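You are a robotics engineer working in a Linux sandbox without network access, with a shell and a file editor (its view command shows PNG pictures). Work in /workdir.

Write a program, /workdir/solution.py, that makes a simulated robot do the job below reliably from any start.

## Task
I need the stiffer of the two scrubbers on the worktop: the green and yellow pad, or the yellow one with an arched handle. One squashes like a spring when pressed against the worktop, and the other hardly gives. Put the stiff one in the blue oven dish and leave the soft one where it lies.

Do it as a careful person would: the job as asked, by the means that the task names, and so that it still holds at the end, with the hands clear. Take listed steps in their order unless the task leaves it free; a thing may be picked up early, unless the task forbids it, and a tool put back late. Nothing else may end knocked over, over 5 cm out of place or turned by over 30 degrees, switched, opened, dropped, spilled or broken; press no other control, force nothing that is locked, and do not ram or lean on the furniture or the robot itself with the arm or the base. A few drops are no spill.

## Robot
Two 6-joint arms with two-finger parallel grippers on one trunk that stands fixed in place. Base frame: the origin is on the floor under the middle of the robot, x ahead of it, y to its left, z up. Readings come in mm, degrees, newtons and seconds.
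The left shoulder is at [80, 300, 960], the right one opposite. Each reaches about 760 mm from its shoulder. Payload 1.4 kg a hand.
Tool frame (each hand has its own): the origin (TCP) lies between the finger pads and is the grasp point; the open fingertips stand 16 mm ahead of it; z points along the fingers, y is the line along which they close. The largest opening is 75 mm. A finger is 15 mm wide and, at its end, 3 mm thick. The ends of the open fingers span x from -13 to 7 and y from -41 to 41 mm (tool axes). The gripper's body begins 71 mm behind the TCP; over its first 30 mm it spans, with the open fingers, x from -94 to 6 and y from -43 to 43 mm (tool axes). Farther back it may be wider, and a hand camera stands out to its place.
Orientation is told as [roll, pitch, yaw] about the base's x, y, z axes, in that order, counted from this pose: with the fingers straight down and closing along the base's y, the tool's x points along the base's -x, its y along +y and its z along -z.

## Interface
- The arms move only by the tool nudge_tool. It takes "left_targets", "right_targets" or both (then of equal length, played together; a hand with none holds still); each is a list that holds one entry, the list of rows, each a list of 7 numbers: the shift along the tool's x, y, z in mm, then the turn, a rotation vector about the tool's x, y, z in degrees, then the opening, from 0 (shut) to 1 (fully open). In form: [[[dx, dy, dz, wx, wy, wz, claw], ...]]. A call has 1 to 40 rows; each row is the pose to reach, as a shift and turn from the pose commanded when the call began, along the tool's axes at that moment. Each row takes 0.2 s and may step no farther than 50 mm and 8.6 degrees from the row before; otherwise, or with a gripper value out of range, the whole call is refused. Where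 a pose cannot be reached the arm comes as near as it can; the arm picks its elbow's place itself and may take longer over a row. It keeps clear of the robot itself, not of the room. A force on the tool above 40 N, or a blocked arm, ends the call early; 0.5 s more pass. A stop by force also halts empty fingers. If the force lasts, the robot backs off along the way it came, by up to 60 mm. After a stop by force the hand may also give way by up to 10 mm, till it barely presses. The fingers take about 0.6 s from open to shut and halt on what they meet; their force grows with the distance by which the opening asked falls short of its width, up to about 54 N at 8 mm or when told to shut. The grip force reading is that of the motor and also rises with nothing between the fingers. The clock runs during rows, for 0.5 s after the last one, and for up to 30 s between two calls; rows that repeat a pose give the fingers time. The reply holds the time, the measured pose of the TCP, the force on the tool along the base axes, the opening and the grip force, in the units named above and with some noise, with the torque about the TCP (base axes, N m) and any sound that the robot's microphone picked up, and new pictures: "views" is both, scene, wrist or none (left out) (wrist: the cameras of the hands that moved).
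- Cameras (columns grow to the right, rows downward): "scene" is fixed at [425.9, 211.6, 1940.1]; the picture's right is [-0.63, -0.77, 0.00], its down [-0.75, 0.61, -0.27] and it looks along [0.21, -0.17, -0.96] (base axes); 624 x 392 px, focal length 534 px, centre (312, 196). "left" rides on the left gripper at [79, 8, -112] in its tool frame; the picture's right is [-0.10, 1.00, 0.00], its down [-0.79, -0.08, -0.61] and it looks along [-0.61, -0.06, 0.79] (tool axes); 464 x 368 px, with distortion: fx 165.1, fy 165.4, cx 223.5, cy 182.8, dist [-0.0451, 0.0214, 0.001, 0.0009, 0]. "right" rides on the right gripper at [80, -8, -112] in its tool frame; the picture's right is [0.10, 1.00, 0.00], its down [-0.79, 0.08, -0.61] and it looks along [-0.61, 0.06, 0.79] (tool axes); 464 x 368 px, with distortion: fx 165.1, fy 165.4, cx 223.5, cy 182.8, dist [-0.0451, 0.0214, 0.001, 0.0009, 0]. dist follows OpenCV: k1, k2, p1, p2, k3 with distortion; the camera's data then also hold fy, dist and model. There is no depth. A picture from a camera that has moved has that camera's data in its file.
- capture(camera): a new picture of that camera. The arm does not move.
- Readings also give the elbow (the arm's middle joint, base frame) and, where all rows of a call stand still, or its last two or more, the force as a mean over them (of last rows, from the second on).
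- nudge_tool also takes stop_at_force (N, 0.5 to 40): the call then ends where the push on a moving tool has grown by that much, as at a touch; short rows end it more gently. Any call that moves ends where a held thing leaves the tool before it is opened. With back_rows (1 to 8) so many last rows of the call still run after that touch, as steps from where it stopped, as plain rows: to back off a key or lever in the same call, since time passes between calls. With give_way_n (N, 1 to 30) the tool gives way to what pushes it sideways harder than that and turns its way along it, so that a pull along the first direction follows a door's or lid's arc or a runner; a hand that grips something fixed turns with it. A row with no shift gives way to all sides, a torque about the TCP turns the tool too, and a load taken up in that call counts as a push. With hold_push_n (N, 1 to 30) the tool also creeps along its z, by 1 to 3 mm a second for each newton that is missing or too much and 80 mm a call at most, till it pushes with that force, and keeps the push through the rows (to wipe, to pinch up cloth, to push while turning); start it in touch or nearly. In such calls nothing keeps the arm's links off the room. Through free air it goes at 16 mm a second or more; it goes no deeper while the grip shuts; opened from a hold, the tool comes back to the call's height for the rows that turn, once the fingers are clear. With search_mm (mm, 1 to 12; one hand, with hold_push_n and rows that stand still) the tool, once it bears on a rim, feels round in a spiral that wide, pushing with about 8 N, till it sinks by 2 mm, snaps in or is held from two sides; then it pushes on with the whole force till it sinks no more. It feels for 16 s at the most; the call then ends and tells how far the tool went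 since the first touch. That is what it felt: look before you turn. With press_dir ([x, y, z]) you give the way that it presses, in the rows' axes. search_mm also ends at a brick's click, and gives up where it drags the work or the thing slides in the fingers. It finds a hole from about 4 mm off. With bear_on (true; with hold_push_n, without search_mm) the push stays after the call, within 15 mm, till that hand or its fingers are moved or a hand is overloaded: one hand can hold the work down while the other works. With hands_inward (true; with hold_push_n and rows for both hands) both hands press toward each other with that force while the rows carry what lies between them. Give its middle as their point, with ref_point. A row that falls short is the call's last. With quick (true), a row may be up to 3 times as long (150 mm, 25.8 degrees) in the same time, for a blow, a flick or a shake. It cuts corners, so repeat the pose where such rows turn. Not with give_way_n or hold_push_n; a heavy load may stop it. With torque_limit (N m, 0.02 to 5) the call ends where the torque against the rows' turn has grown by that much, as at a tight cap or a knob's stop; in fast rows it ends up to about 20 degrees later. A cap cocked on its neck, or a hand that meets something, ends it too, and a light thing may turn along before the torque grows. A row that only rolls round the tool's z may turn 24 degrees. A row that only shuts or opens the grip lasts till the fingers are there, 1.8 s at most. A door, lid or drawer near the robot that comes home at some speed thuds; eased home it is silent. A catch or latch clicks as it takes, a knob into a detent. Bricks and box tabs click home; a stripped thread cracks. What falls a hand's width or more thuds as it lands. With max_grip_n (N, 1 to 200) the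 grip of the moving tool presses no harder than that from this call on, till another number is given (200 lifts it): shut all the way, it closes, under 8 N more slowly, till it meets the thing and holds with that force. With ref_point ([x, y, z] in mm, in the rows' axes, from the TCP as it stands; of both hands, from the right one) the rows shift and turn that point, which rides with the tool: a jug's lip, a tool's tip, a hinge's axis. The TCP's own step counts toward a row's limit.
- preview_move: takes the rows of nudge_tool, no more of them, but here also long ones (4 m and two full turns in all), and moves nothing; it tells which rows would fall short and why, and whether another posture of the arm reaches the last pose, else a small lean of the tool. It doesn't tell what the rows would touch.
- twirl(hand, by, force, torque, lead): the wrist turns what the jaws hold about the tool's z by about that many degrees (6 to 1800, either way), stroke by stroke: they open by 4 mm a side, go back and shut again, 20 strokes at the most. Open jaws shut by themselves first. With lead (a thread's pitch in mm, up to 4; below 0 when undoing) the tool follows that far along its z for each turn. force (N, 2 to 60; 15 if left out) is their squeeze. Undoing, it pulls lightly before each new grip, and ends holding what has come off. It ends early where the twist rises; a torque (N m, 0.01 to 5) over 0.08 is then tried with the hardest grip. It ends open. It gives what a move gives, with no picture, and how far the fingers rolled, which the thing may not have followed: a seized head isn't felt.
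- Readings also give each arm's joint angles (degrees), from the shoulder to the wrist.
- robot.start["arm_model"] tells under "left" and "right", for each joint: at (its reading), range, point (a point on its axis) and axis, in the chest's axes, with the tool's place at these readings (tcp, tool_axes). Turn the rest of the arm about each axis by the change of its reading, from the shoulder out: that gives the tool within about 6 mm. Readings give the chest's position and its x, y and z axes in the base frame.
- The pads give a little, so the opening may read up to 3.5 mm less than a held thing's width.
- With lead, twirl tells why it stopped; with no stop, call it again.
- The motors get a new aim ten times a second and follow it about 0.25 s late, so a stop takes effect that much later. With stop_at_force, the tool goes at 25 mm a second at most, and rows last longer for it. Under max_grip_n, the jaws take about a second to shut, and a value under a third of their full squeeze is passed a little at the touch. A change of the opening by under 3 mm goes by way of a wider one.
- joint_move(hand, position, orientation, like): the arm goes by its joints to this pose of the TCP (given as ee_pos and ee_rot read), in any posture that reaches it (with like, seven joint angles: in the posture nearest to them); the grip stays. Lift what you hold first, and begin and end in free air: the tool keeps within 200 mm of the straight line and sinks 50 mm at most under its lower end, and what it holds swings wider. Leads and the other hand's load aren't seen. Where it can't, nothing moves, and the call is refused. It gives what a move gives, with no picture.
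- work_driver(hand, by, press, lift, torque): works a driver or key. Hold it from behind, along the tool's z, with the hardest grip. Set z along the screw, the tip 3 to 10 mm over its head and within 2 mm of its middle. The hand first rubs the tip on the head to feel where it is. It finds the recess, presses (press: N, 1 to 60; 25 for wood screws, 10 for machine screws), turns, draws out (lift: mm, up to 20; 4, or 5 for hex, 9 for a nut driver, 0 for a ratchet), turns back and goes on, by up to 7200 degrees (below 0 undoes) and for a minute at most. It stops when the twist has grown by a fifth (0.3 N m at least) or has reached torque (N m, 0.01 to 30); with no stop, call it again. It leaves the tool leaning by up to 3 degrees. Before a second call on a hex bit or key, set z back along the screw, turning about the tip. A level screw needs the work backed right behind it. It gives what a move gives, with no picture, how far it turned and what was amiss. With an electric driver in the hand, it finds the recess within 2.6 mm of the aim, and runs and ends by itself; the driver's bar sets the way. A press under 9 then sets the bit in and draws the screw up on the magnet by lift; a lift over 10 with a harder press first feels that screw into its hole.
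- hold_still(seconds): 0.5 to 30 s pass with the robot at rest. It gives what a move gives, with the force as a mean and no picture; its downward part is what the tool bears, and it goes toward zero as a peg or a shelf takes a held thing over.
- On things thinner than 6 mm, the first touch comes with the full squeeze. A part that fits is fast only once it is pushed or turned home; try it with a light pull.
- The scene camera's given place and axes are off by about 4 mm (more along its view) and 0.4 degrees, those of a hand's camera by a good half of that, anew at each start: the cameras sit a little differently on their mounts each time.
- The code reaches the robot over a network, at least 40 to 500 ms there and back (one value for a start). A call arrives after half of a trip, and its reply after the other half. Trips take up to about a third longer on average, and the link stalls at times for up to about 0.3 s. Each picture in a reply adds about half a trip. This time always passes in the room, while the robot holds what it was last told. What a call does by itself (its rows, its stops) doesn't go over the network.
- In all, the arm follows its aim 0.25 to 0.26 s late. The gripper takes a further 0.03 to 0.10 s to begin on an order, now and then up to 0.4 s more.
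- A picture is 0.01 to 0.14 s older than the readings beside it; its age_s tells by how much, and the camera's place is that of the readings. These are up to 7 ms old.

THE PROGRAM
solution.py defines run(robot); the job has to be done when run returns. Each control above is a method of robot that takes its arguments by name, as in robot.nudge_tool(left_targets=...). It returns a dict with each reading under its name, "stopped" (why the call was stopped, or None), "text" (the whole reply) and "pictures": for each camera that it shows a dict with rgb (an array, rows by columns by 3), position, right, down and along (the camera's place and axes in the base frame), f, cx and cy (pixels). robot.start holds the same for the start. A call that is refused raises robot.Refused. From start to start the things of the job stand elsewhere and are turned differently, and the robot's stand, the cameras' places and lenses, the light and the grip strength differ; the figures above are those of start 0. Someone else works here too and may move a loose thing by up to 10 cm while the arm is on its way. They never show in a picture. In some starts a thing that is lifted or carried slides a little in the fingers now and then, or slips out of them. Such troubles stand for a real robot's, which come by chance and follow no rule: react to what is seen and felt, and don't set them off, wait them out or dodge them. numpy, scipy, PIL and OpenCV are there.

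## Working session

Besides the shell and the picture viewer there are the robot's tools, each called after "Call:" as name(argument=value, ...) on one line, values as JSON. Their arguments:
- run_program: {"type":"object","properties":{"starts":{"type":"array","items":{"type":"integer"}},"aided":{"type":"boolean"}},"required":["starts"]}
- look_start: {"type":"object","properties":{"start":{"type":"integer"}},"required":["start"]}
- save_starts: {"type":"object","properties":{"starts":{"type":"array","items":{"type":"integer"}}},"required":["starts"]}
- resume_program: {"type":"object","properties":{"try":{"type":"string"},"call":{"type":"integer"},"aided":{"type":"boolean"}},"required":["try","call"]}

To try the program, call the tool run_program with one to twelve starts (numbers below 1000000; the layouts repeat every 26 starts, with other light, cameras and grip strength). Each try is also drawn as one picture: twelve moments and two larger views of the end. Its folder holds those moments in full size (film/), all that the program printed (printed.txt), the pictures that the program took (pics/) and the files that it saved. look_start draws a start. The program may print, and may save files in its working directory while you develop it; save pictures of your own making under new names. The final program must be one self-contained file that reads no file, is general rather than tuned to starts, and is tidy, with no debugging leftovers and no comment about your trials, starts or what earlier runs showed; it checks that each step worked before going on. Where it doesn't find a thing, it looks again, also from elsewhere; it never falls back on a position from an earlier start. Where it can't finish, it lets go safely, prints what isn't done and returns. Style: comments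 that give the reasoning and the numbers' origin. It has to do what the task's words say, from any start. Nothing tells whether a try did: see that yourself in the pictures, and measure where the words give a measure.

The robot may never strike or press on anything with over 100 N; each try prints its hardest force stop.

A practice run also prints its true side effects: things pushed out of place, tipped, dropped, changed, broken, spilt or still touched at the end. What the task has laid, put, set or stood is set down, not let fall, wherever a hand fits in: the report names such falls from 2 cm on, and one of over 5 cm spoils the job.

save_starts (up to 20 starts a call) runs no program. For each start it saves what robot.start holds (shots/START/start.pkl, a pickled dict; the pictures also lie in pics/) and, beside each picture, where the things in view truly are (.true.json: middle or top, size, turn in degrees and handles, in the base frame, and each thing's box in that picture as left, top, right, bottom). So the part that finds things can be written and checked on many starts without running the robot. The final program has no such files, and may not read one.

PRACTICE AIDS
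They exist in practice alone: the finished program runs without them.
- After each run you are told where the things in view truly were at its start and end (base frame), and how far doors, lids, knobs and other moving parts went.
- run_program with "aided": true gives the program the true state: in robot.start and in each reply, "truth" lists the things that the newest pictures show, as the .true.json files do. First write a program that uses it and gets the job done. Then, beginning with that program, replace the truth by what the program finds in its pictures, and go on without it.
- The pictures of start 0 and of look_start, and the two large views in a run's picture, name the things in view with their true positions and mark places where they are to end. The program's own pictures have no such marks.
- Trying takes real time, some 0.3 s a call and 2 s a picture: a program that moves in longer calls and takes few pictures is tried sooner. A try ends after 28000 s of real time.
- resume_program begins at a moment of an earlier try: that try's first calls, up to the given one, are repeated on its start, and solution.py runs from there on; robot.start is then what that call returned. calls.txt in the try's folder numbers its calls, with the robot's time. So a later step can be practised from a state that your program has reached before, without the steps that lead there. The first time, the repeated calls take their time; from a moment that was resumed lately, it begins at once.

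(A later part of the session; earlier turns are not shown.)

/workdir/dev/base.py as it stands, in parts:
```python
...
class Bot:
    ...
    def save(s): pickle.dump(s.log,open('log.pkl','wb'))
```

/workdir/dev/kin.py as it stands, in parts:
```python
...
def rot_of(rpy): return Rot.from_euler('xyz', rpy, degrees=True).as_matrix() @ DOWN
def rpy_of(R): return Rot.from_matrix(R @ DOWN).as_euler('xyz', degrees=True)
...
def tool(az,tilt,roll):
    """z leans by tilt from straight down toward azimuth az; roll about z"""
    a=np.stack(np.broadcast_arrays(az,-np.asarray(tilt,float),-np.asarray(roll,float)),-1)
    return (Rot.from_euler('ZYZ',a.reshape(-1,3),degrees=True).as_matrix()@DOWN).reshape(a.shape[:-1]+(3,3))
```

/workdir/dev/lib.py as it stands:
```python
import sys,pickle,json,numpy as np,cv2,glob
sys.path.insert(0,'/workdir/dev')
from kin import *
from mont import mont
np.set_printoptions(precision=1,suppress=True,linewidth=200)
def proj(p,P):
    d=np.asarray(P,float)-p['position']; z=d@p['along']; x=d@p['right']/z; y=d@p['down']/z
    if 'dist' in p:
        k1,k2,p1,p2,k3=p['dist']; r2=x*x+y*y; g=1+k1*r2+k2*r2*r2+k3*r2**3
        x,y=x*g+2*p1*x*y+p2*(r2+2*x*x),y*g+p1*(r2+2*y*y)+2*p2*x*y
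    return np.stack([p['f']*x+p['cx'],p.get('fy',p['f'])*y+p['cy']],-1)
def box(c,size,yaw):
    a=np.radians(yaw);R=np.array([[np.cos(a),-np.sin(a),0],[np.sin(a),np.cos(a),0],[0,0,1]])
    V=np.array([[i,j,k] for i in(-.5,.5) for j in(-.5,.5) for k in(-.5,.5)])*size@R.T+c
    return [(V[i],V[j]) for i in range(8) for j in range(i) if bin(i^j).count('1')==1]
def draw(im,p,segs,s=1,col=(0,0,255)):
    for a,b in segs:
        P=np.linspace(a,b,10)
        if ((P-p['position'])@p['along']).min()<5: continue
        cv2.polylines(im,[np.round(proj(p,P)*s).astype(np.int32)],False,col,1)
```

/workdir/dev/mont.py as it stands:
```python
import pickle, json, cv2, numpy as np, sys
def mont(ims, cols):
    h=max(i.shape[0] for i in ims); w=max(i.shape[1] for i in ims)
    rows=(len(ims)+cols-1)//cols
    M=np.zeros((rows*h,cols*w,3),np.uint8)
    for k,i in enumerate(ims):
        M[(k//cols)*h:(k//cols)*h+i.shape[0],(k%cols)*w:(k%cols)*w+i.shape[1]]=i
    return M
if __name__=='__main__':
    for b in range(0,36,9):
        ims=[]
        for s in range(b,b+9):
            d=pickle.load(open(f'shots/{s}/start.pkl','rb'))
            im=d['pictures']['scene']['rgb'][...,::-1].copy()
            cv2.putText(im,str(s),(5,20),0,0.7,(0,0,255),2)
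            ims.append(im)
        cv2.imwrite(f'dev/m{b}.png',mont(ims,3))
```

```bash
cd /workdir; awk '{print}' runs/005_start21/printed.txt | sed -E 's/ dr .* F / F /; s/ M .* w / w /; s/ t [0-9.]+//' | head -58 | cut -c1-100; python3 - <<'E'
import sys; sys.path.insert(0,'/workdir/dev')
from lib import *
L=pickle.load(open('/workdir/runs/005_start21/log.pkl','rb'))
w=[]
for i,(tag,c,r) in enumerate(L):
    for k in r:
        if k not in L[1][2]: print(i,k,str(r[k])[:200])
    if tag in('pad','brush') and r.get('pictures'):
        im=r['pictures']['right']['rgb'][...,::-1].copy(); cv2.putText(im,str(r['right_ee_pos'][2]),(5,20),0,.6,(0,0,255),2); w.append(im[:260])
cv2.imwrite('/workdir/dev/b.png',mont(w,4))
E
```

```text
go pos [ 416.9 -251.1 1078.5] d [-3.1 -1.1 -1.5] F [0.7, -1.3, 1.2] w 0.0 42.9 None
go pos [ 541.1 -151.9 1070.4] d [-29.9 -26.9  10.4] F [-4.4, -1.1, -1.3] w 0.0 43.5 None
go pos [ 540.3 -150.1  973.9] d [-30.7 -25.1  -1.1] F [9.4, 2.0, 2.8] w 0.0 43.2 None
pad pos [ 540.4 -150.5  961.6] d [-30.6 -25.5  -3.4] F [6.2, 1.9, 0.9] w 0.0 43.6 None
pad pos [ 540.5 -150.4  958.3] d [-30.5 -25.4  -2.7] F [6.6, 0.7, 2.4] w 0.0 43.2 None
pad pos [ 540.9 -150.1  956.6] d [-30.1 -25.1  -0.4] F [7.7, 2.1, 3.5] w 0.0 43.9 None
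pad pos [ 541.8 -150.   954.4] d [-29.2 -25.    1.4] F [7.5, 1.2, 3.3] w 0.0 42.9 None
pad pos [ 541.4 -150.4  954.7] d [-29.6 -25.4   5.7] F [4.5, 1.1, 4.1] w 0.0 43.0 None
pad pos [ 541.9 -149.7  952.7] d [-29.1 -24.7   7.7] F [5.7, 0.9, 4.1] w 0.0 43.7 None
pad pos [ 541.8 -149.7  950.6] d [-29.2 -24.7   9.6] F [4.3, 1.4, 4.4] w 0.0 42.7 None
pad pos [ 542.6 -149.7  948.3] d [-28.4 -24.7  11.3] F [5.2, 0.9, 5.3] w 0.0 43.5 None
pad pos [ 543.4 -149.4  946.7] d [-27.6 -24.4  13.7] F [4.8, 0.3, 6.0] w 0.0 43.5 None
pad pos [ 544.3 -149.1  945.2] d [-26.7 -24.1  16.2] F [4.5, 1.2, 7.0] w 0.0 43.1 None
pad pos [ 544.1 -149.3  945. ] d [-26.9 -24.3  20. ] F [2.2, -0.4, 6.8] w 0.0 43.4 None
pad pos [ 544.5 -149.1  943.3] d [-26.5 -24.1  22.3] F [2.8, 0.0, 9.1] w 0.0 43.5 None
pad pos [ 545.  -149.   942.5] d [-26.  -24.   25.5] F [2.0, -0.2, 8.1] w 0.0 43.3 None
pad pos [ 545.9 -148.6  941.8] d [-25.1 -23.6  28.8] F [1.0, -0.1, 9.8] w 0.0 43.4 None
pad pos [ 546.1 -148.5  941.7] d [-24.9 -23.5  32.7] F [0.0, -0.9, 8.9] w 0.0 43.5 None
pad pos [ 547.4 -148.   940.9] d [-23.6 -23.   35.9] F [0.4, 0.3, 10.6] w 0.0 43.0 None
pad pos [ 548.5 -147.7  940.6] d [-22.5 -22.7  39.6] F [1.1, 0.8, 11.6] w 0.0 43.3 None
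pad pos [ 549.9 -147.1  940.2] d [-21.1 -22.1  43.2] F [1.0, 0.4, 13.7] w 0.0 43.4 None
pad pos [ 551.1 -147.   940. ] d [-19.9 -22.   47. ] F [-0.1, 0.3, 13.0] w 0.0 42.8 None
pad pos [ 551.9 -147.   939.5] d [-19.1 -22.   50.5] F [-1.8, -0.6, 14.0] w 0.0 42.8 None
padup pos [ 550.1 -147.1  940.5] d [-20.9 -22.1  43.5] F [-4.2, -1.9, 10.3] w 0.0 43.1 None
padup pos [ 547.3 -147.9  942. ] d [-23.7 -22.9  37. ] F [-8.0, -2.1, 6.9] w 0.0 43.6 None
padup pos [ 545.6 -149.1  943.8] d [-25.4 -24.1  30.8] F [-7.4, -2.7, 4.8] w 0.0 43.4 None
padup pos [ 544.1 -149.2  946.2] d [-26.9 -24.2  25.2] F [-7.7, -2.5, 3.1] w 0.0 43.7 None
padup pos [ 543.  -149.5  948.9] d [-28.  -24.5  19.9] F [-7.1, -1.6, 2.8] w 0.0 43.3 None
padup pos [ 542.4 -150.   952.8] d [-28.6 -25.   15.8] F [-7.0, -1.7, 1.7] w 0.0 43.2 None
padup pos [ 542.1 -150.3  956.4] d [-28.9 -25.3  11.4] F [-6.5, -2.8, 0.8] w 0.0 43.1 None
padup pos [ 541.2 -149.9  961.1] d [-29.8 -24.9   8.1] F [-5.7, -1.9, -0.7] w 0.0 43.7 None
padup pos [ 541.4 -150.   965.5] d [-29.6 -25.    4.5] F [-5.2, -1.7, -2.1] w 0.0 43.2 None
go pos [ 542.6 -150.1 1073.7] d [-28.4 -25.1  13.7] F [-2.2, -0.9, 0.2] w 0.0 42.9 None
go pos [ 466.2 -212.8 1054.8] d [-33.8 -22.8  -5.2] F [8.0, 2.6, 6.8] w 0.0 43.3 None
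go pos [ 468.9 -212.7  946.4] d [-31.1 -22.7   1.4] F [3.5, 0.8, 3.0] w 0.0 43.8 None
top pos [ 468.9 -213.1  938.2] d [-31.1 -23.1   3.2] F [0.8, 0.9, 1.4] w 0.0 43.4 None
top pos [ 469.5 -213.4  935.1] d [-30.5 -23.4   4.1] F [0.3, 0.6, 1.6] w 0.0 43.5 None
top pos [ 469.6 -213.2  932.3] d [-30.4 -23.2   5.3] F [0.1, -0.4, 1.8] w 0.0 43.0 None
top pos [ 469.7 -213.1  931. ] d [-30.3 -23.1   8. ] F [0.9, 0.3, 3.9] w 0.0 43.6 None
top pos [ 469.7 -212.8  930.8] d [-30.3 -22.8  11.8] F [1.8, 1.0, 7.1] w 0.0 43.8 None
top pos [ 469.7 -213.2  930.6] d [-30.3 -23.2  15.6] F [2.6, 0.6, 9.3] w 0.0 43.7 None
top pos [ 469.6 -213.4  930.5] d [-30.4 -23.4  19.5] F [1.9, 1.5, 10.1] w 0.0 43.2 None
top pos [ 469.5 -213.4  930.3] d [-30.5 -23.4  23.3] F [0.7, -0.1, 11.6] w 0.0 43.2 None
top pos [ 469.5 -213.4  930. ] d [-30.5 -23.4  27. ] F [-0.3, 1.1, 13.5] w 0.0 43.5 None
top pos [ 469.6 -213.3  929.7] d [-30.4 -23.3  30.7] F [-1.4, 0.5, 14.8] w 0.0 43.5 None
top pos [ 469.5 -213.1  929.4] d [-30.5 -23.1  34.4] F [-2.0, -0.2, 15.4] w 0.0 43.8 None
top pos [ 469.7 -213.1  929. ] d [-30.3 -23.1  38. ] F [-5.2, 0.5, 17.9] w 0.0 42.9 None
top pos [ 469.7 -213.5  928.8] d [-30.3 -23.5  41.8] F [-5.4, -0.1, 18.4] w 0.0 43.5 None
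top pos [ 469.7 -213.6  928.5] d [-30.3 -23.6  45.5] F [-5.5, 0.0, 20.2] w 0.0 43.8 None
topup pos [ 469.5 -213.3  929. ] d [-30.5 -23.3  38. ] F [-7.9, -1.2, 16.0] w 0.0 43.4 None
topup pos [ 469.4 -213.3  929.5] d [-30.6 -23.3  30.5] F [-10.3, -1.9, 11.2] w 0.0 43.4 None
topup pos [ 469.5 -212.9  930. ] d [-30.5 -22.9  23. ] F [-7.7, -1.0, 7.3] w 0.0 43.4 None
topup pos [ 469.5 -213.2  930.5] d [-30.5 -23.2  15.5] F [-7.7, -0.7, 2.9] w 0.0 43.3 None
topup pos [ 467.5 -213.6  930.9] d [-32.5 -23.6   7.9] F [-8.9, -1.4, 0.6] w 0.0 43.9 None
topup pos [ 466.8 -213.6  935.9] d [-33.2 -23.6   4.9] F [-5.2, -0.6, -0.9] w 0.0 43.1 None
go pos [ 464.2 -214.6 1062.4] d [-35.8 -24.6   2.4] F [-6.4, -0.6, -4.5] w 0.0 43.2 None
go pos [ 582.6 -324.5 1066.9] d [-39.4 -25.5   6.9] F [6.7, -0.9, 4.0] w 0.0 43.1 None
go pos [ 585.5 -324.6 1026.1] d [-36.5 -25.6  -3.9] F [5.6, -0.7, 2.1] w 0.0 43.2 None
0 arm_model {'left': {'at': [0.27, 4.72, 0.0, 87.4, 87.62, 90.32, -0.28], 'range': [[-148.0, 173.0], [-88.0, 118.0], [0.0, 0.0], [2.0, 175.0], [-88.0, 88.0], [2.0, 178.0], [-118.0, 118.0]], 'point': [[60.0, 300.0
2 right hand out of reach, approached as far as the arm can row 6 (row 6: joint 4 at its end (1 is at the shoulder); short by 13.0 mm and 1.0 degrees)
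4 left_mean force [0.14, -0.3, -0.33]
4 right_mean force [7.94, 1.92, 2.51]
5 left_mean force [0.05, -0.18, -0.09]
5 right_mean force [7.38, 2.13, 3.08]
6 left_mean force [0.34, -0.29, 0.06]
6 right_mean force [7.54, 1.81, 3.53]
7 left_mean force [0.37, -0.09, 0.08]
7 right_mean force [7.09, 2.2, 4.39]
8 left_mean force [0.04, -0.21, 0.04]
8 right_mean force [5.72, 1.57, 4.08]
9 left_mean force [0.05, 0.04, 0.02]
9 right_mean force [4.77, 1.04, 4.52]
10 left_mean force [0.09, -0.18, 0.19]
10 right_mean force [4.52, 1.03, 4.98]
11 left_mean force [0.25, 0.2, 0.1]
11 right_mean force [4.99, 1.65, 5.94]
12 left_mean force [-0.01, -0.2, 0.09]
12 right_mean force [4.36, 1.08, 6.84]
13 left_mean force [0.17, 0.13, -0.35]
13 right_mean force [4.2, 1.18, 7.58]
14 left_mean force [0.16, 0.12, 0.19]
14 right_mean force [2.76, 1.02, 7.56]
15 left_mean force [-0.08, -0.36, 0.26]
15 right_mean force [2.38, 0.72, 8.41]
16 left_mean force [-0.27, 0.14, -0.04]
16 right_mean force [2.31, 0.78, 8.92]
17 left_mean force [-0.35, 0.04, -0.03]
17 right_mean force [1.61, 0.2, 10.13]
18 left_mean force [-0.05, 0.17, 0.13]
18 right_mean force [0.85, 0.02, 10.32]
19 left_mean force [-0.09, 0.19, -0.15]
19 right_mean force [0.34, 0.05, 11.24]
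20 left_mean force [-0.22, -0.23, -0.19]
20 right_mean force [0.72, 0.23, 12.56]
21 left_mean force [0.05, -0.14, 0.06]
21 right_mean force [0.36, 0.0, 13.26]
22 left_mean force [-0.12, 0.02, 0.03]
22 right_mean force [-0.54, -0.04, 14.42]
23 left_mean force [0.04, 0.08, 0.11]
23 right_mean force [-1.77, -0.48, 14.46]
24 left_mean force [0.19, 0.08, 0.05]
24 right_mean force [-4.75, -1.31, 10.69]
25 left_mean force [-0.17, 0.05, 0.04]
25 right_mean force [-7.75, -2.42, 7.23]
26 left_mean force [-0.35, 0.03, 0.02]
26 right_mean force [-8.98, -2.71, 4.69]
27 left_mean force [-0.06, 0.15, -0.21]
27 right_mean force [-8.2, -2.97, 2.96]
28 left_mean force [-0.08, -0.22, 0.0]
28 right_mean force [-6.04, -1.96, 2.32]
29 left_mean force [-0.3, -0.1, 0.05]
29 right_mean force [-6.63, -2.01, 0.79]
30 left_mean force [0.22, 0.02, -0.11]
30 right_mean force [-7.34, -2.41, -0.11]
31 left_mean force [-0.16, -0.17, 0.53]
31 right_mean force [-6.84, -2.07, -0.26]
32 left_mean force [-0.18, -0.05, 0.06]
32 right_mean force [-6.95, -2.19, -2.46]
36 left_mean force [-0.16, -0.14, 0.14]
36 right_mean force [1.19, 0.71, 1.99]
37 left_mean force [-0.17, -0.45, -0.13]
37 right_mean force [0.79, 0.89, 2.12]
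38 left_mean force [-0.2, 0.05, -0.04]
38 right_mean force [0.33, 0.58, 2.05]
39 left_mean force [0.19, 0.18, -0.17]
39 right_mean force [0.6, 0.35, 4.04]
40 left_mean force [-0.07, 0.05, 0.14]
40 right_mean force [2.68, 0.75, 7.63]
41 left_mean force [-0.15, -0.11, -0.31]
41 right_mean force [2.15, 0.96, 9.37]
42 left_mean force [-0.08, 0.18, -0.17]
42 right_mean force [1.9, 1.1, 10.24]
43 left_mean force [0.15, -0.06, -0.1]
43 right_mean force [0.32, 0.53, 12.08]
44 left_mean force [0.24, 0.03, 0.12]
44 right_mean force [-0.54, 0.46, 13.53]
45 left_mean force [-0.37, -0.04, 0.01]
45 right_mean force [-1.57, 0.5, 14.83]
46 left_mean force [-0.12, -0.09, -0.15]
46 right_mean force [-2.89, 0.07, 16.12]
47 left_mean force [-0.17, 0.06, -0.15]
47 right_mean force [-4.35, -0.58, 17.7]
48 left_mean force [-0.21, -0.05, -0.06]
48 right_mean force [-5.6, -0.46, 18.98]
49 left_mean force [-0.44, -0.04, 0.16]
49 right_mean force [-5.74, -0.39, 20.69]
50 left_mean force [0.13, -0.22, 0.1]
50 right_mean force [-8.31, -1.5, 15.37]
51 left_mean force [0.0, -0.06, 0.48]
51 right_mean force [-10.25, -1.66, 9.93]
52 left_mean force [0.18, -0.24, -0.28]
52 right_mean force [-8.04, -1.33, 6.74]
53 left_mean force [-0.09, 0.12, 0.1]
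53 right_mean force [-8.25, -1.05, 2.72]
54 left_mean force [-0.22, -0.12, 0.17]
54 right_mean force [-7.08, -1.13, -0.41]
55 left_mean force [0.11, -0.1, 0.03]
55 right_mean force [-5.63, -1.0, -1.1]
59 left_mean force [0.2, 0.12, -0.18]
59 right_mean force [6.89, 0.21, 2.81]
60 left_mean force [-0.07, 0.02, -0.1]
60 right_mean force [5.98, -0.1, 2.04]
61 left_mean force [-0.06, 0.03, -0.15]
61 right_mean force [7.0, -0.1, 2.35]
62 left_mean force [0.11, 0.13, 0.13]
62 right_mean force [6.33, -0.29, 1.68]
63 left_mean force [-0.02, -0.01, 0.0]
63 right_mean force [5.7, 0.04, 2.14]
64 left_mean force [-0.21, 0.13, -0.25]
64 right_mean force [4.26, 0.02, 1.85]
65 left_mean force [0.23, 0.27, -0.01]
65 right_mean force [3.73, -0.16, 1.25]
66 left_mean force [-0.07, -0.1, 0.06]
66 right_mean force [5.66, -0.57, 1.71]
67 left_mean force [-0.06, -0.2, 0.11]
67 right_mean force [5.37, -0.17, 1.56]
68 left_mean force [-0.33, 0.0, 0.36]
68 right_mean force [3.69, 0.36, 1.76]
69 left_mean force [0.11, 0.01, 0.2]
69 right_mean force [3.88, -0.02, 1.8]
70 left_mean force [-0.07, -0.09, 0.24]
70 right_mean force [4.39, -0.42, 1.08]
71 left_mean force [-0.11, 0.1, -0.12]
71 right_mean force [-0.87, -0.13, -0.4]
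72 left_mean force [-0.03, 0.21, -0.04]
72 right_mean force [3.02, -0.39, 1.85]
73 left_mean force [-0.16, 0.18, -0.06]
73 right_mean force [1.88, -0.39, 1.68]
74 left_mean force [-0.02, -0.43, -0.17]
74 right_mean force [1.93, -0.2, 1.41]
75 left_mean force [-0.13, -0.18, 0.09]
75 right_mean force [-2.9, 0.05, -2.35]
76 left_mean force [0.07, 0.1, -0.22]
76 right_mean force [-2.69, -0.23, -2.36]
77 left_mean force [-0.14, -0.05, 0.24]
77 right_mean force [-1.2, -0.17, -2.3]
78 left_mean force [0.05, -0.07, 0.13]
78 right_mean force [-2.76, -0.16, -2.26]
79 left_mean force [0.1, 0.43, -0.16]
79 right_mean force [-1.03, 0.04, -2.69]
80 left_mean force [0.06, 0.25, -0.13]
80 right_mean force [-1.55, 0.11, -2.74]
81 left_mean force [-0.26, -0.05, -0.26]
81 right_mean force [-3.43, 0.23, -3.23]
```

View /workdir/dev/b.png

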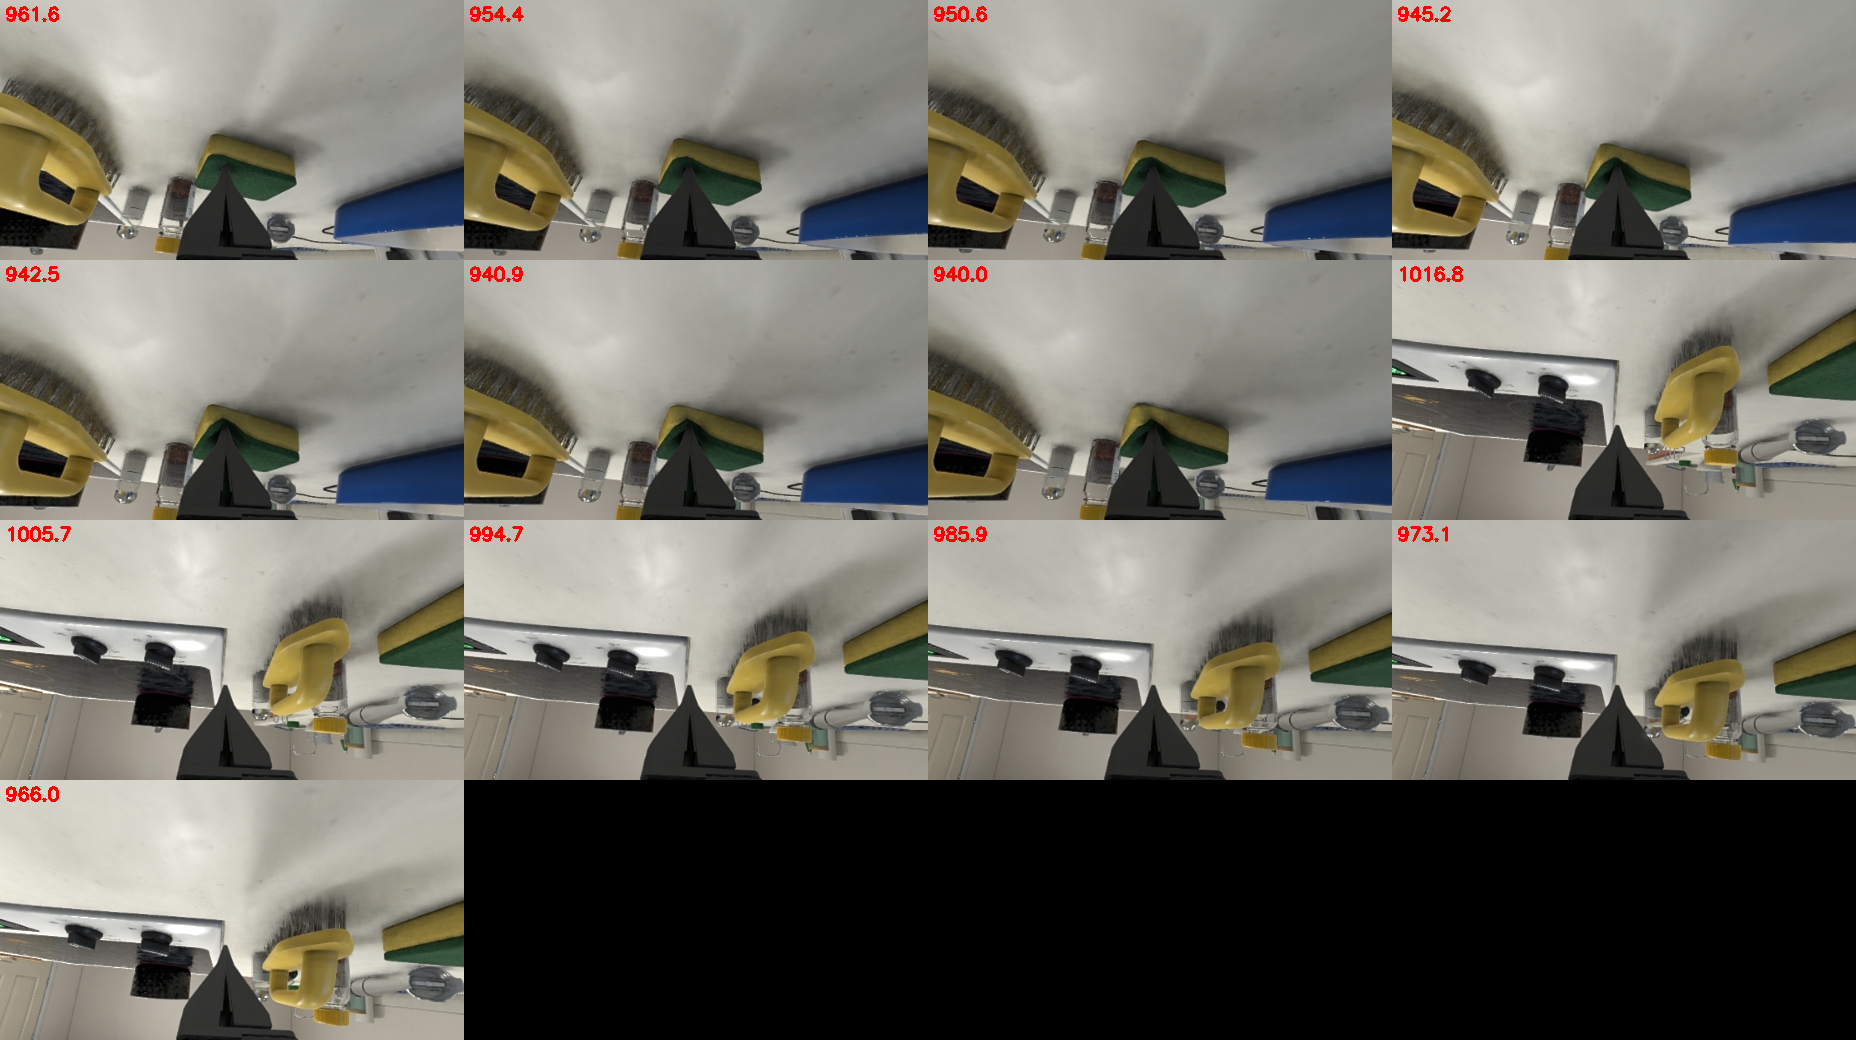

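```bash
cd /workdir; python3 - <<'E'
import sys; sys.path.insert(0,'/workdir/dev')
from lib import *
L=pickle.load(open('/workdir/runs/004_start2/log.pkl','rb'))
L5=pickle.load(open('/workdir/runs/005_start21/log.pkl','rb'))
P=[r['pictures']['right'] for t,c,r in L[1:] if r.get('pictures')]
Q=[r['pictures']['right'] for t,c,r in L5[1:] if r.get('pictures')]
ims=[]
for p,c in [(P[-1],(222,140)),(P[-2],(245,70)),(P[-4],(210,70)),(Q[-2],(305,170))]:
    ims.append(cv2.resize(cv2.getRectSubPix(p['rgb'][...,::-1].copy(),(170,130),c),None,fx=4,fy=4,interpolation=cv2.INTER_CUBIC))
cv2.imwrite('/workdir/dev/b.png',mont(ims,2))
E
```

```text
(no output)
```

View /workdir/dev/b.png

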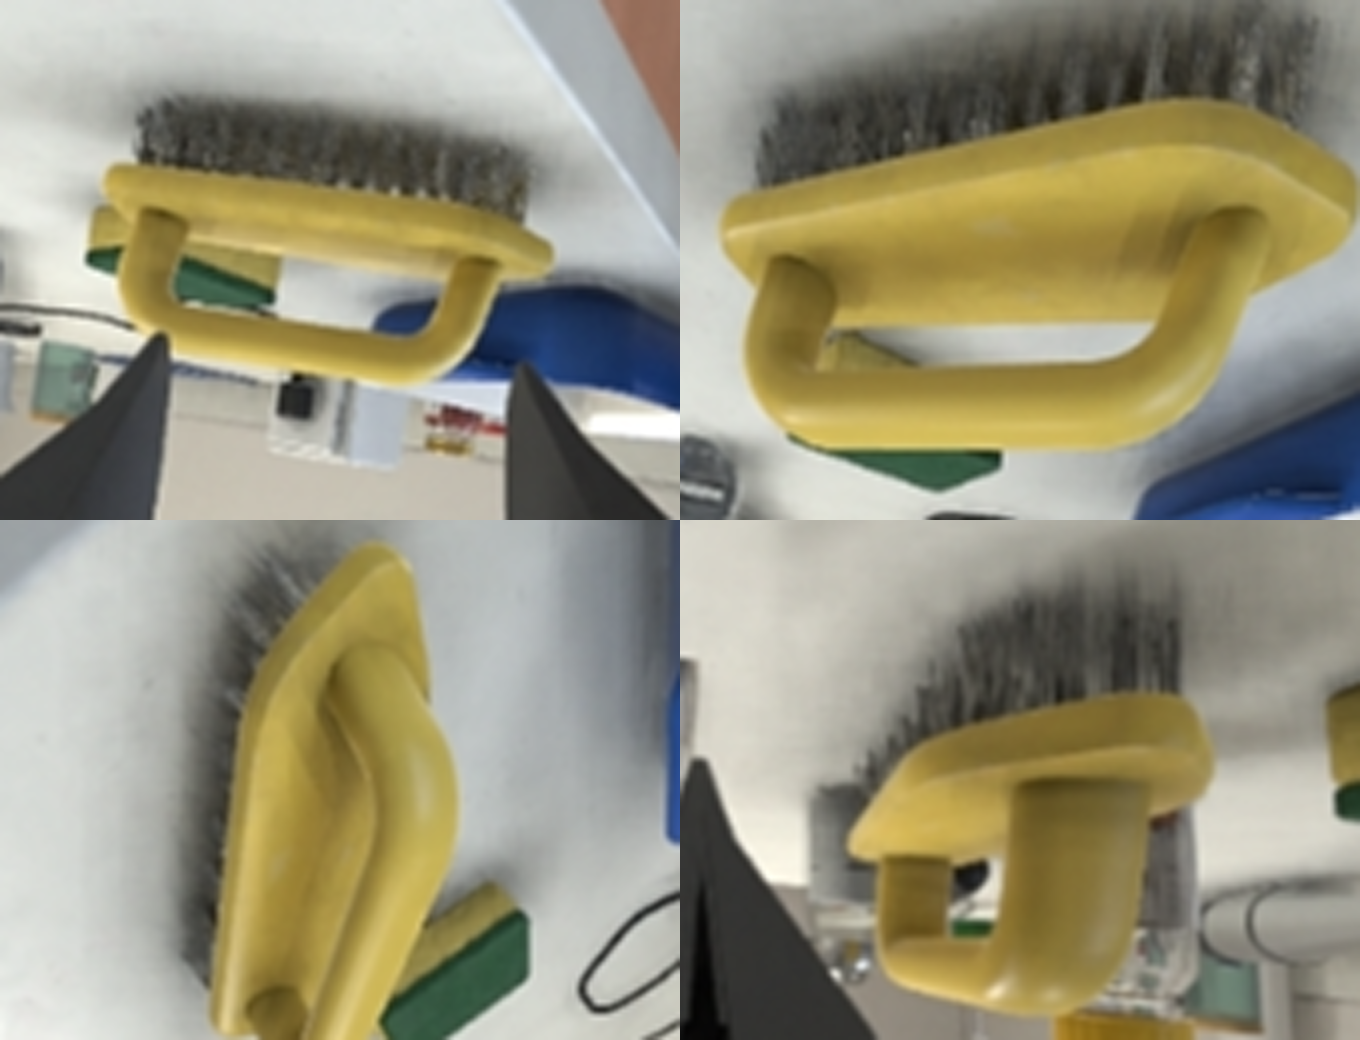

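```bash
cd /workdir; cat > dev/shape.py <<'E'
import sys; sys.path.insert(0,'/workdir/dev')
from lib import *
from scipy import ndimage as ndi
def yellowness(rgb):
    c=rgb.astype(np.float32); return (c[...,:2].min(-1)-c[...,2])/(c.max(-1)+12)
def sdf_of(rgb):
    y=yellowness(rgb); y=cv2.resize(y,None,fx=2,fy=2,interpolation=cv2.INTER_LINEAR)
    m=(y>.3).astype(np.uint8)
    return (cv2.distanceTransform(1-m,cv2.DIST_L2,5)-cv2.distanceTransform(m,cv2.DIST_L2,5)+(m-.5))/2
def pieces(s):
    o=np.array([[s[0],s[1]],[s[2],s[3]],[s[4],s[5]],[s[6],s[7]],[s[8],s[9]],[s[10],s[11]]])
    o=np.r_[o,o[::-1]*[1,-1]]
    plate=np.r_[np.c_[o*[.985,.95],np.full(12,s[12])],np.c_[o,np.full(12,(s[12]+s[13])/2)],np.c_[o*[.985,.95],np.full(12,s[13])]]
    path=np.array([[s[14],s[13]-2],[s[15],s[16]],[s[17],s[18]],[s[19],s[20]],[s[21],s[22]],[s[23],s[24]],[s[25],s[13]-2]])
    t=np.gradient(path,axis=0); u=np.diff(path,axis=0); u/=np.linalg.norm(u,axis=1)[:,None]
    t=np.r_[u[:1],u[1:]+u[:-1],u[-1:]]; t/=np.linalg.norm(t,axis=1)[:,None]
    a=np.arange(12)*np.pi/6
    rings=[np.c_[p[0]-d[1]*s[27]*np.sin(a),s[26]*np.cos(a),p[1]+d[0]*s[27]*np.sin(a)] for p,d in zip(path,t)]
    return [plate]+[np.r_[rings[i],rings[i+1]] for i in range(6)]
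def contour(P2,starts,step=2.):
    hulls=[s+cv2.convexHull(P2[s:e].astype(np.float32),returnPoints=False)[:,0] for s,e in zip(starts[:-1],starts[1:])]
    I=[];J=[];T=[]
    for k,h in enumerate(hulls):
        j=np.roll(h,-1); n=np.maximum(1,np.round(np.linalg.norm(P2[j]-P2[h],axis=1)/step)).astype(int).clip(1,60)
        i=np.repeat(h,n); jj=np.repeat(j,n); t=np.concatenate([(np.arange(m)+.5)/m for m in n])
        q=P2[i]*(1-t[:,None])+P2[jj]*t[:,None]; e=P2[jj]-P2[i]; q=q+.7*np.c_[e[:,1],-e[:,0]]/(np.linalg.norm(e,axis=1)[:,None]+1e-9)
        keep=np.ones(len(q),bool)
        for k2,g in enumerate(hulls):
            if k2==k: continue
            A=P2[g];E=P2[np.roll(g,-1)]-A
            keep&=~((E[:,0]*(q[:,1,None]-A[:,1])-E[:,1]*(q[:,0,None]-A[:,0]))>0).all(1)
        I.append(i[keep]);J.append(jj[keep]);T.append(t[keep])
    return np.concatenate(I),np.concatenate(J),np.concatenate(T)[:,None]
if __name__=='__main__':
    s=np.array([-81,16,-74,25,20,31,42,30,70,14,81,4, 28,41, -64,-64,62,-54,75,28,76,42,70,50,58,55, 13,7.],float); s0=s.copy()
    V=[]
    for k in range(40):
        d=pickle.load(open(f'/workdir/shots/{k}/start.pkl','rb'))
        t=json.load(open(f'/workdir/shots/{k}/pics/000_scene.true.json'))['things'][0]
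        V.append([d['pictures']['scene'],t['centre'],t['yaw'],np.zeros(6),np.array([.4,.4,.4,3,3,5]),d['pictures']['scene']['position']])
    for run,sel in(('004_start2',slice(7,None)),('005_start21',slice(58,None))):
        for tag,c,r in pickle.load(open(f'/workdir/runs/{run}/log.pkl','rb'))[sel]:
            if r.get('pictures'):
                t=[x for x in r['truth'] if x['name']=='scrubbing brush'][0]
                V.append([r['pictures']['right'],t['centre'],t['yaw'],np.zeros(6),np.array([3,3,3,5,5,5]),np.array(r['right_ee_pos'])])
    S=[sdf_of(v[0]['rgb']) for v in V]
    def px(v,s,e):
        P=np.concatenate(pieces(s))@Rot.from_euler('z',v[2],degrees=True).as_matrix().T+[v[1][0],v[1][1],910]
        P=(P-v[5]-e[3:])@Rot.from_rotvec(e[:3],degrees=True).as_matrix()+v[5]
        return proj(v[0],P)-.5
    st=np.r_[0,np.cumsum([len(p) for p in pieces(s)])]
    for it in range(40):
        ns=len(s); H=np.diag(np.r_[np.full(ns,1/3.**2),np.concatenate([1/v[4]**2 for v in V])]); g=H@np.r_[s-s0,np.concatenate([v[3] for v in V])]; tot=[]
        for k,v in enumerate(V):
            I,J,T=contour(px(v,s,v[3]),st)
            def res(s,e):
                P=px(v,s,e);q=P[I]*(1-T)+P[J]*T
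                return ndi.map_coordinates(S[k],[q[:,1]*2+.5,q[:,0]*2+.5],order=1,mode='nearest')
            r=res(s,v[3]); sc=max(.7,8*.8**it); w=.3/(1+(r/sc)**2)**2
            Jm=np.c_[np.array([(res(s+.5*e,v[3])-res(s-.5*e,v[3])) if it>11 else 0*r for e in np.eye(ns)]).T,np.array([(res(s,v[3]+e*h)-res(s,v[3]-e*h))/2/h for e,h in zip(np.eye(6),v[4]/8)]).T]
            ix=np.r_[np.arange(ns),ns+6*k+np.arange(6)]
            H[np.ix_(ix,ix)]+=Jm.T@(w[:,None]*Jm); g[ix]+=Jm.T@(w*r); tot.append(np.median(abs(r)))
        d=-np.linalg.solve(H,g); s+=d[:ns]
        for k,v in enumerate(V): v[3]+=d[ns+6*k:ns+6*k+6]
    print(s,np.round(np.median(tot),2),np.round(tot[40:],2))
    print(np.std([v[3] for v in V[:40]],0),np.mean([v[3] for v in V[:40]],0))
    for v in V[40:]: print(v[3])
    ims=[]
    for v in V[:5]+V[40:47]+V[-3:]:
        P=px(v,s,v[3]);I,J,T=contour(P,st);q=P[I]*(1-T)+P[J]*T
        im=cv2.resize(v[0]['rgb'][...,::-1],None,fx=2,fy=2)
        for a in q*2+.5: cv2.circle(im,tuple(np.round(a).astype(int)),0,(0,0,255),-1)
        ims.append(cv2.getRectSubPix(im,(340,260),tuple(map(float,q.mean(0)*2))))
    cv2.imwrite('/workdir/dev/a.png',mont(ims,5)); np.save('/workdir/dev/shape.npy',s)
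E
time python3 dev/shape.py
```

```text
[-79.7  14.8 -73.6  21.8  18.4  28.7  45.6  29.4  70.1  13.6  79.    3.4  27.3  39.7 -64.7 -64.2  65.3 -52.7  77.9  29.8  77.8  43.2  71.3  48.1  59.8  53.   13.1   9.7] 0.23 [32.6  4.8  0.3  0.4  1.4  0.3  2.8  0.3  0.3  0.3  0.3  0.3  0.3  0.4]
[0.2 0.2 0.1 0.6 0.7 1. ] [-0.  -0.   0.   0.1 -0.   0.2]
[ 0.2  1.2  0.2 -0.3 -0.8 -0.3]
[-0.   1.5  0.4 -1.3 -0.1 -0.6]
[ 0.1 -5.4  2.6  0.1  2.2  4.3]
[-0.9 -4.   3.2  0.8  2.4  4.1]
[ 2.6 -2.9  1.4  2.3  3.2  5.9]
[ 0.2 -5.2  2.7  0.5  4.3  7.4]
[-2.9  0.1  1.9 -2.4  0.4 -1.5]
[-1.4  2.3 -1.   1.2  1.1 -8.1]
[-1.2  2.6 -0.8  1.2  0.8 -8.2]
[-1.4  2.1 -1.   0.9  0.8 -8.3]
[-1.8  2.3 -1.   0.4  0.8 -7.3]
[-2.4  2.4 -1.  -0.2 -1.  -6. ]
[-2.3  2.4 -0.8 -0.6 -1.  -6.3]
[-0.7  2.2 -0.8  1.6 -0.1 -8.3]
real	0m28.470s
user	0m28.229s
sys	0m0.416s
```

View /workdir/dev/a.png

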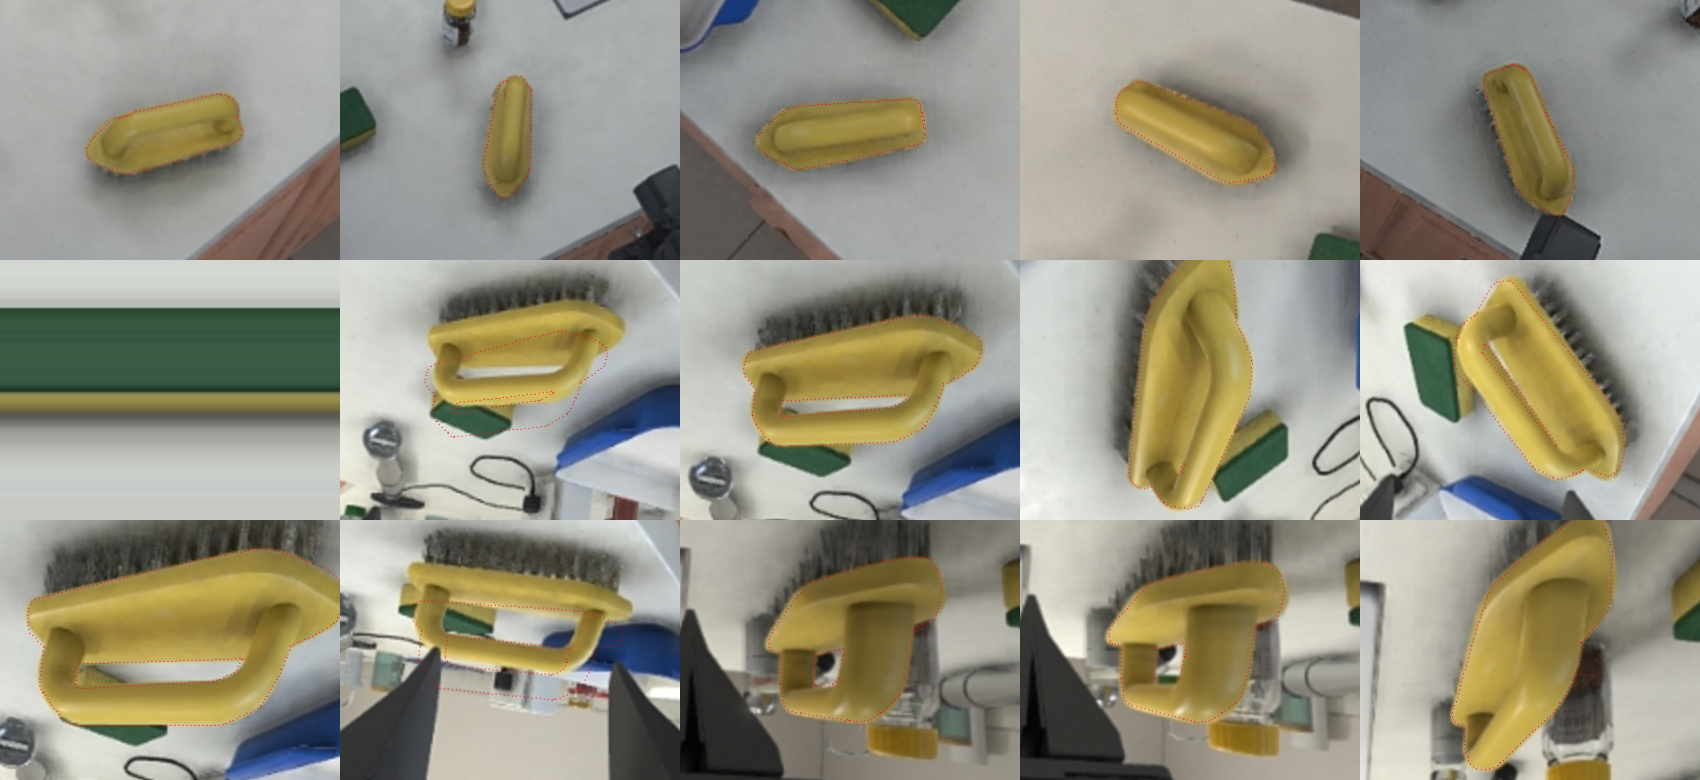

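```bash
cd /workdir; cat > dev/base.py <<'E'
import pickle
class Bot:
    def __init__(s,robot):
        s.r=robot; s.last=robot.start; s.log=[('start',None,robot.start)]
        s.cmd={h:s.pose(h) for h in('left','right')}; s.claw={'left':1.0,'right':1.0}
    def pose(s,h): return np.array(s.last[h+'_ee_pos'],float),rot_of(s.last[h+'_ee_rot'])
    def rec(s,tag,rep,h=None):
        if 'left_ee_pos' in rep: s.last=rep
        s.log.append((tag,{k:(v[0].copy(),v[1].copy()) for k,v in s.cmd.items()},rep))
        if h and (tag or rep['stopped']):
            p,R=s.pose(h); c=s.cmd[h]
            t=[(x['centre'],x['yaw'],x['tilt']) for x in rep.get('truth',[]) if x['name']=='scrubbing brush'] if rep.get('pictures') else ''
            print(tag,p,'d',np.round(p-c[0],1),'Fz',rep[h+'_ft_force'][2],'w',rep[h+'_gripper_width'],rep['stopped'] or '',t)
        for k in rep:
            if 'reach' in k or 'sound' in k or 'heard' in k: print('!!',k,rep[k])
        return rep
    def go(s,h,p,R=None,claw=None,step=30,astep=7,hold=0,tag='',**kw):
        p0,R0=s.cmd[h]; p=np.array(p,float); R=R0 if R is None else R
        if claw is not None: s.claw[h]=claw
        w=Rot.from_matrix(R0.T@R).as_rotvec(degrees=True); d=R0.T@(p-p0)
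        n=int(max(1,np.ceil(np.linalg.norm(d)/step),np.ceil(np.linalg.norm(w)/astep)))
        rows=[[*map(float,d*k/n),*map(float,w*k/n),s.claw[h]] for k in range(1,n+1)]
        rows+=[rows[-1]]*hold
        rep=s.r.nudge_tool(**{h+'_targets':[rows]},**kw)
        s.cmd[h]=(p,R)
        s.rec(tag,rep,h)
        if rep['stopped'] or any('reach' in k for k in rep): s.cmd[h]=s.pose(h)
        return rep
    def brush(s):
        r=s.r.capture(camera='scene'); return [x for x in r['truth'] if x['name']=='scrubbing brush'][0]
    def save(s): pickle.dump(s.log,open('log.pkl','wb'))
E
cat > dev/e3.py <<'E'
def run(robot):
    b=Bot(robot); h='right'
    p,R=b.pose(h)
    b.go(h,p+[0,0,100],tool(0,10,0))
    b.go(h,[440,-280,1070],tool(0,35,-60))
    r=robot.joint_move(hand=h,position=[450,-280,1070],orientation=list(map(float,rpy_of(tool(0,35,-80))))); b.cmd[h]=(np.array([450,-280,1070.]),tool(0,35,-80)); b.rec('jm',r,h)
    for beta in (20,35,50,70):
        t=b.brush(); print('beta',beta,t['centre'],t['yaw'],t['tilt'])
        az=(t['yaw']-90+90)%180-90
        R=tool(az,beta,-90); g=np.array(t['handles'][0])
        g=g+R[:,2]*2+[0,0,3]
        b.go(h,g-R[:,2]*50+[0,0,20],R,claw=.75)
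        b.go(h,g,R,step=12)
        for k in range(2):
            c=b.cmd[h][0]+(g-b.pose(h)[0]); b.go(h,c,R,tag='at' if k else '',views='wrist' if k else 'none')
        b.go(h,c,R,claw=0,hold=2,tag='shut',views='wrist')
        for dz in (10,20,35,50,20): b.go(h,c-[0,0,dz],R,step=8,hold=2,tag='press',views='wrist' if dz==50 else 'none')
        b.go(h,c+[-15,0,45],R,step=10,hold=2,tag='lift',views='both')
        b.go(h,c-[0,0,12],R,step=8,hold=2,tag='down',views='wrist')
        b.go(h,c,R,claw=.75,hold=2,tag='open',views='wrist')
        b.go(h,g-R[:,2]*50+[0,0,20],R,step=12,tag='back',views='wrist')
    b.save()
E
cat dev/kin.py dev/base.py dev/e3.py > solution.py
```

```text
(no output)
```

Call:
run_program(starts=[14], aided=true)

```text
start 14: the program ran to its end; ended at 87 s after 63 calls; force stops 0; side effects: scrubbing brush on the floor; scrubbing brush was dropped, not set down; picture: runs/006_start14/film.png
truly, at the start (base frame, mm): scrubbing brush middle [576.0, -280.0, 952.0], turned 89.0 degrees; baking dish top [642.0, 267.0, 916.0], turned -92.0 degrees; oven dish middle [642.0, 267.0, 940.0], turned -92.0 degrees; sponge middle [724.0, -70.0, 926.0]; pantry cupboard left door middle [544.0, -239.0, 483.0], turned to 0.0 degrees (shut 0.0, open 100.0)
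truly, at the end (base frame, mm): scrubbing brush middle [282.0, -808.0, 26.0], turned -53.0 degrees; baking dish top [642.0, 267.0, 916.0], turned -92.0 degrees; oven dish middle [642.0, 267.0, 940.0], turned -92.0 degrees; pantry cupboard left door middle [544.0, -239.0, 483.0], turned to 0.0 degrees (shut 0.0, open 100.0); sponge middle [724.0, -70.0, 926.0]; pantry cupboard right door middle [544.0, -631.0, 483.0], turned to -0.0 degrees (shut 0.0, open 100.0)
truly, parts that move: pantry cupboard left door turns from 0 (shut) to 100 (open) degrees: 0 at the start, 0 to 0 on the way, 0 at the end; front right burner knob turns from 0 (shut) to 245 (open) degrees: 230 at the start, 230 to 230 on the way, 230 at the end; back right burner knob turns from 0 (shut) to 245 (open) degrees: 0 at the start, 0 to 0 on the way, 0 at the end; blender rotor turns from 0 (shut) to 360 (open) degrees: 0 at the start, 0 to 0 on the way, 0 at the end; pantry cupboard right door turns from 0 (shut) to 100 (open) degrees: -0 at the start, -0 to -0 on the way, -0 at the end
the arm can row 1 (row 1: joint 4 at its end (1 is at the shoulder); short by 26.0 mm and 2.0 degrees)
shut [ 403.2 -315.5  785.7] d [ 40.6 -10.6 214.4] Fz 0.0 w 0.0  [([282.0, -808.0, 26.0], -53.0, 106)]
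!! right hand out of reach, approached as far as the arm can row 1 (row 1: joint 4 at its end (1 is at the shoulder); short by 26.0 mm and 2.0 degrees)
press [ 402.9 -315.8  782.2] d [ 40.3 -10.9 220.9] Fz 5.3 w 0.0  
!! right hand out of reach, approached as far as the arm can row 1 (row 1: joint 4 at its end (1 is at the shoulder); short by 5.0 mm and 0.0 degrees)
press [ 403.3 -315.7  779.2] d [ 40.7 -10.8 227.9] Fz -2.2 w 0.0  
!! right hand out of reach, approached as far as the arm can row 1 (row 1: joint 4 at its end (1 is at the shoulder); short by 5.0 mm and 1.0 degrees)
press [ 403.6 -316.5  777.9] d [ 41.  -11.6 241.6] Fz 0.0 w 0.0  
!! right hand out of reach, approached as far as the arm can row 1 (row 1: joint 4 at its end (1 is at the shoulder); short by 6.0 mm and 0.0 degrees)
press [ 403.7 -316.1  774.5] d [ 41.1 -11.2 253.2] Fz 2.5 w 0.0  [([282.0, -808.0, 26.0], -53.0, 106)]
!! right hand out of reach, approached as far as the arm can row 1 (row 1: joint 4 at its end (1 is at the shoulder); short by 5.0 mm and 0.0 degrees)
press [ 405.1 -316.7  772.7] d [ 42.5 -11.8 221.4] Fz -0.9 w 0.0  
!! right hand out of reach, approached as far as the arm can row 1 (row 1: joint 4 at its end (1 is at the shoulder); short by 5.0 mm and 1.0 degrees)
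lift [ 404.2 -317.2  770.7] d [ 56.6 -12.3 154.4] Fz -1.6 w 0.0  [([282.0, -808.0, 26.0], -53.0, 106)]
!! right hand out of reach, approached as far as the arm can row 1 (row 1: joint 4 at its end (1 is at the shoulder); short by 8.0 mm and 1.0 degrees)
down [ 404.  -317.1  767.1] d [ 41.4 -12.2 207.8] Fz -1.6 w 0.0  [([282.0, -808.0, 26.0], -53.0, 106)]
!! right hand out of reach, approached as far as the arm can row 1 (row 1: joint 4 at its end (1 is at the shoulder); short by 5.0 mm and 0.0 degrees)
open [ 404.8 -318.1  764.8] d [ 42.2 -13.2 193.5] Fz 3.8 w 56.8  [([282.0, -808.0, 26.0], -53.0, 106)]
!! right hand out of reach, approached as far as the arm can row 1 (row 1: joint 4 at its end (1 is at the shoulder); short by 26.0 mm and 2.0 degrees)
back [ 403.3 -317.8  762. ] d [ 79.7  13.4 153.6] Fz -2.3 w 56.8  [([282.0, -808.0, 26.0], -53.0, 106)]
!! right hand out of reach, approached as far as the arm can row 1 (row 1: joint 4 at its end (1 is at the shoulder); short by 10.0 mm and 1.0 degrees)
```

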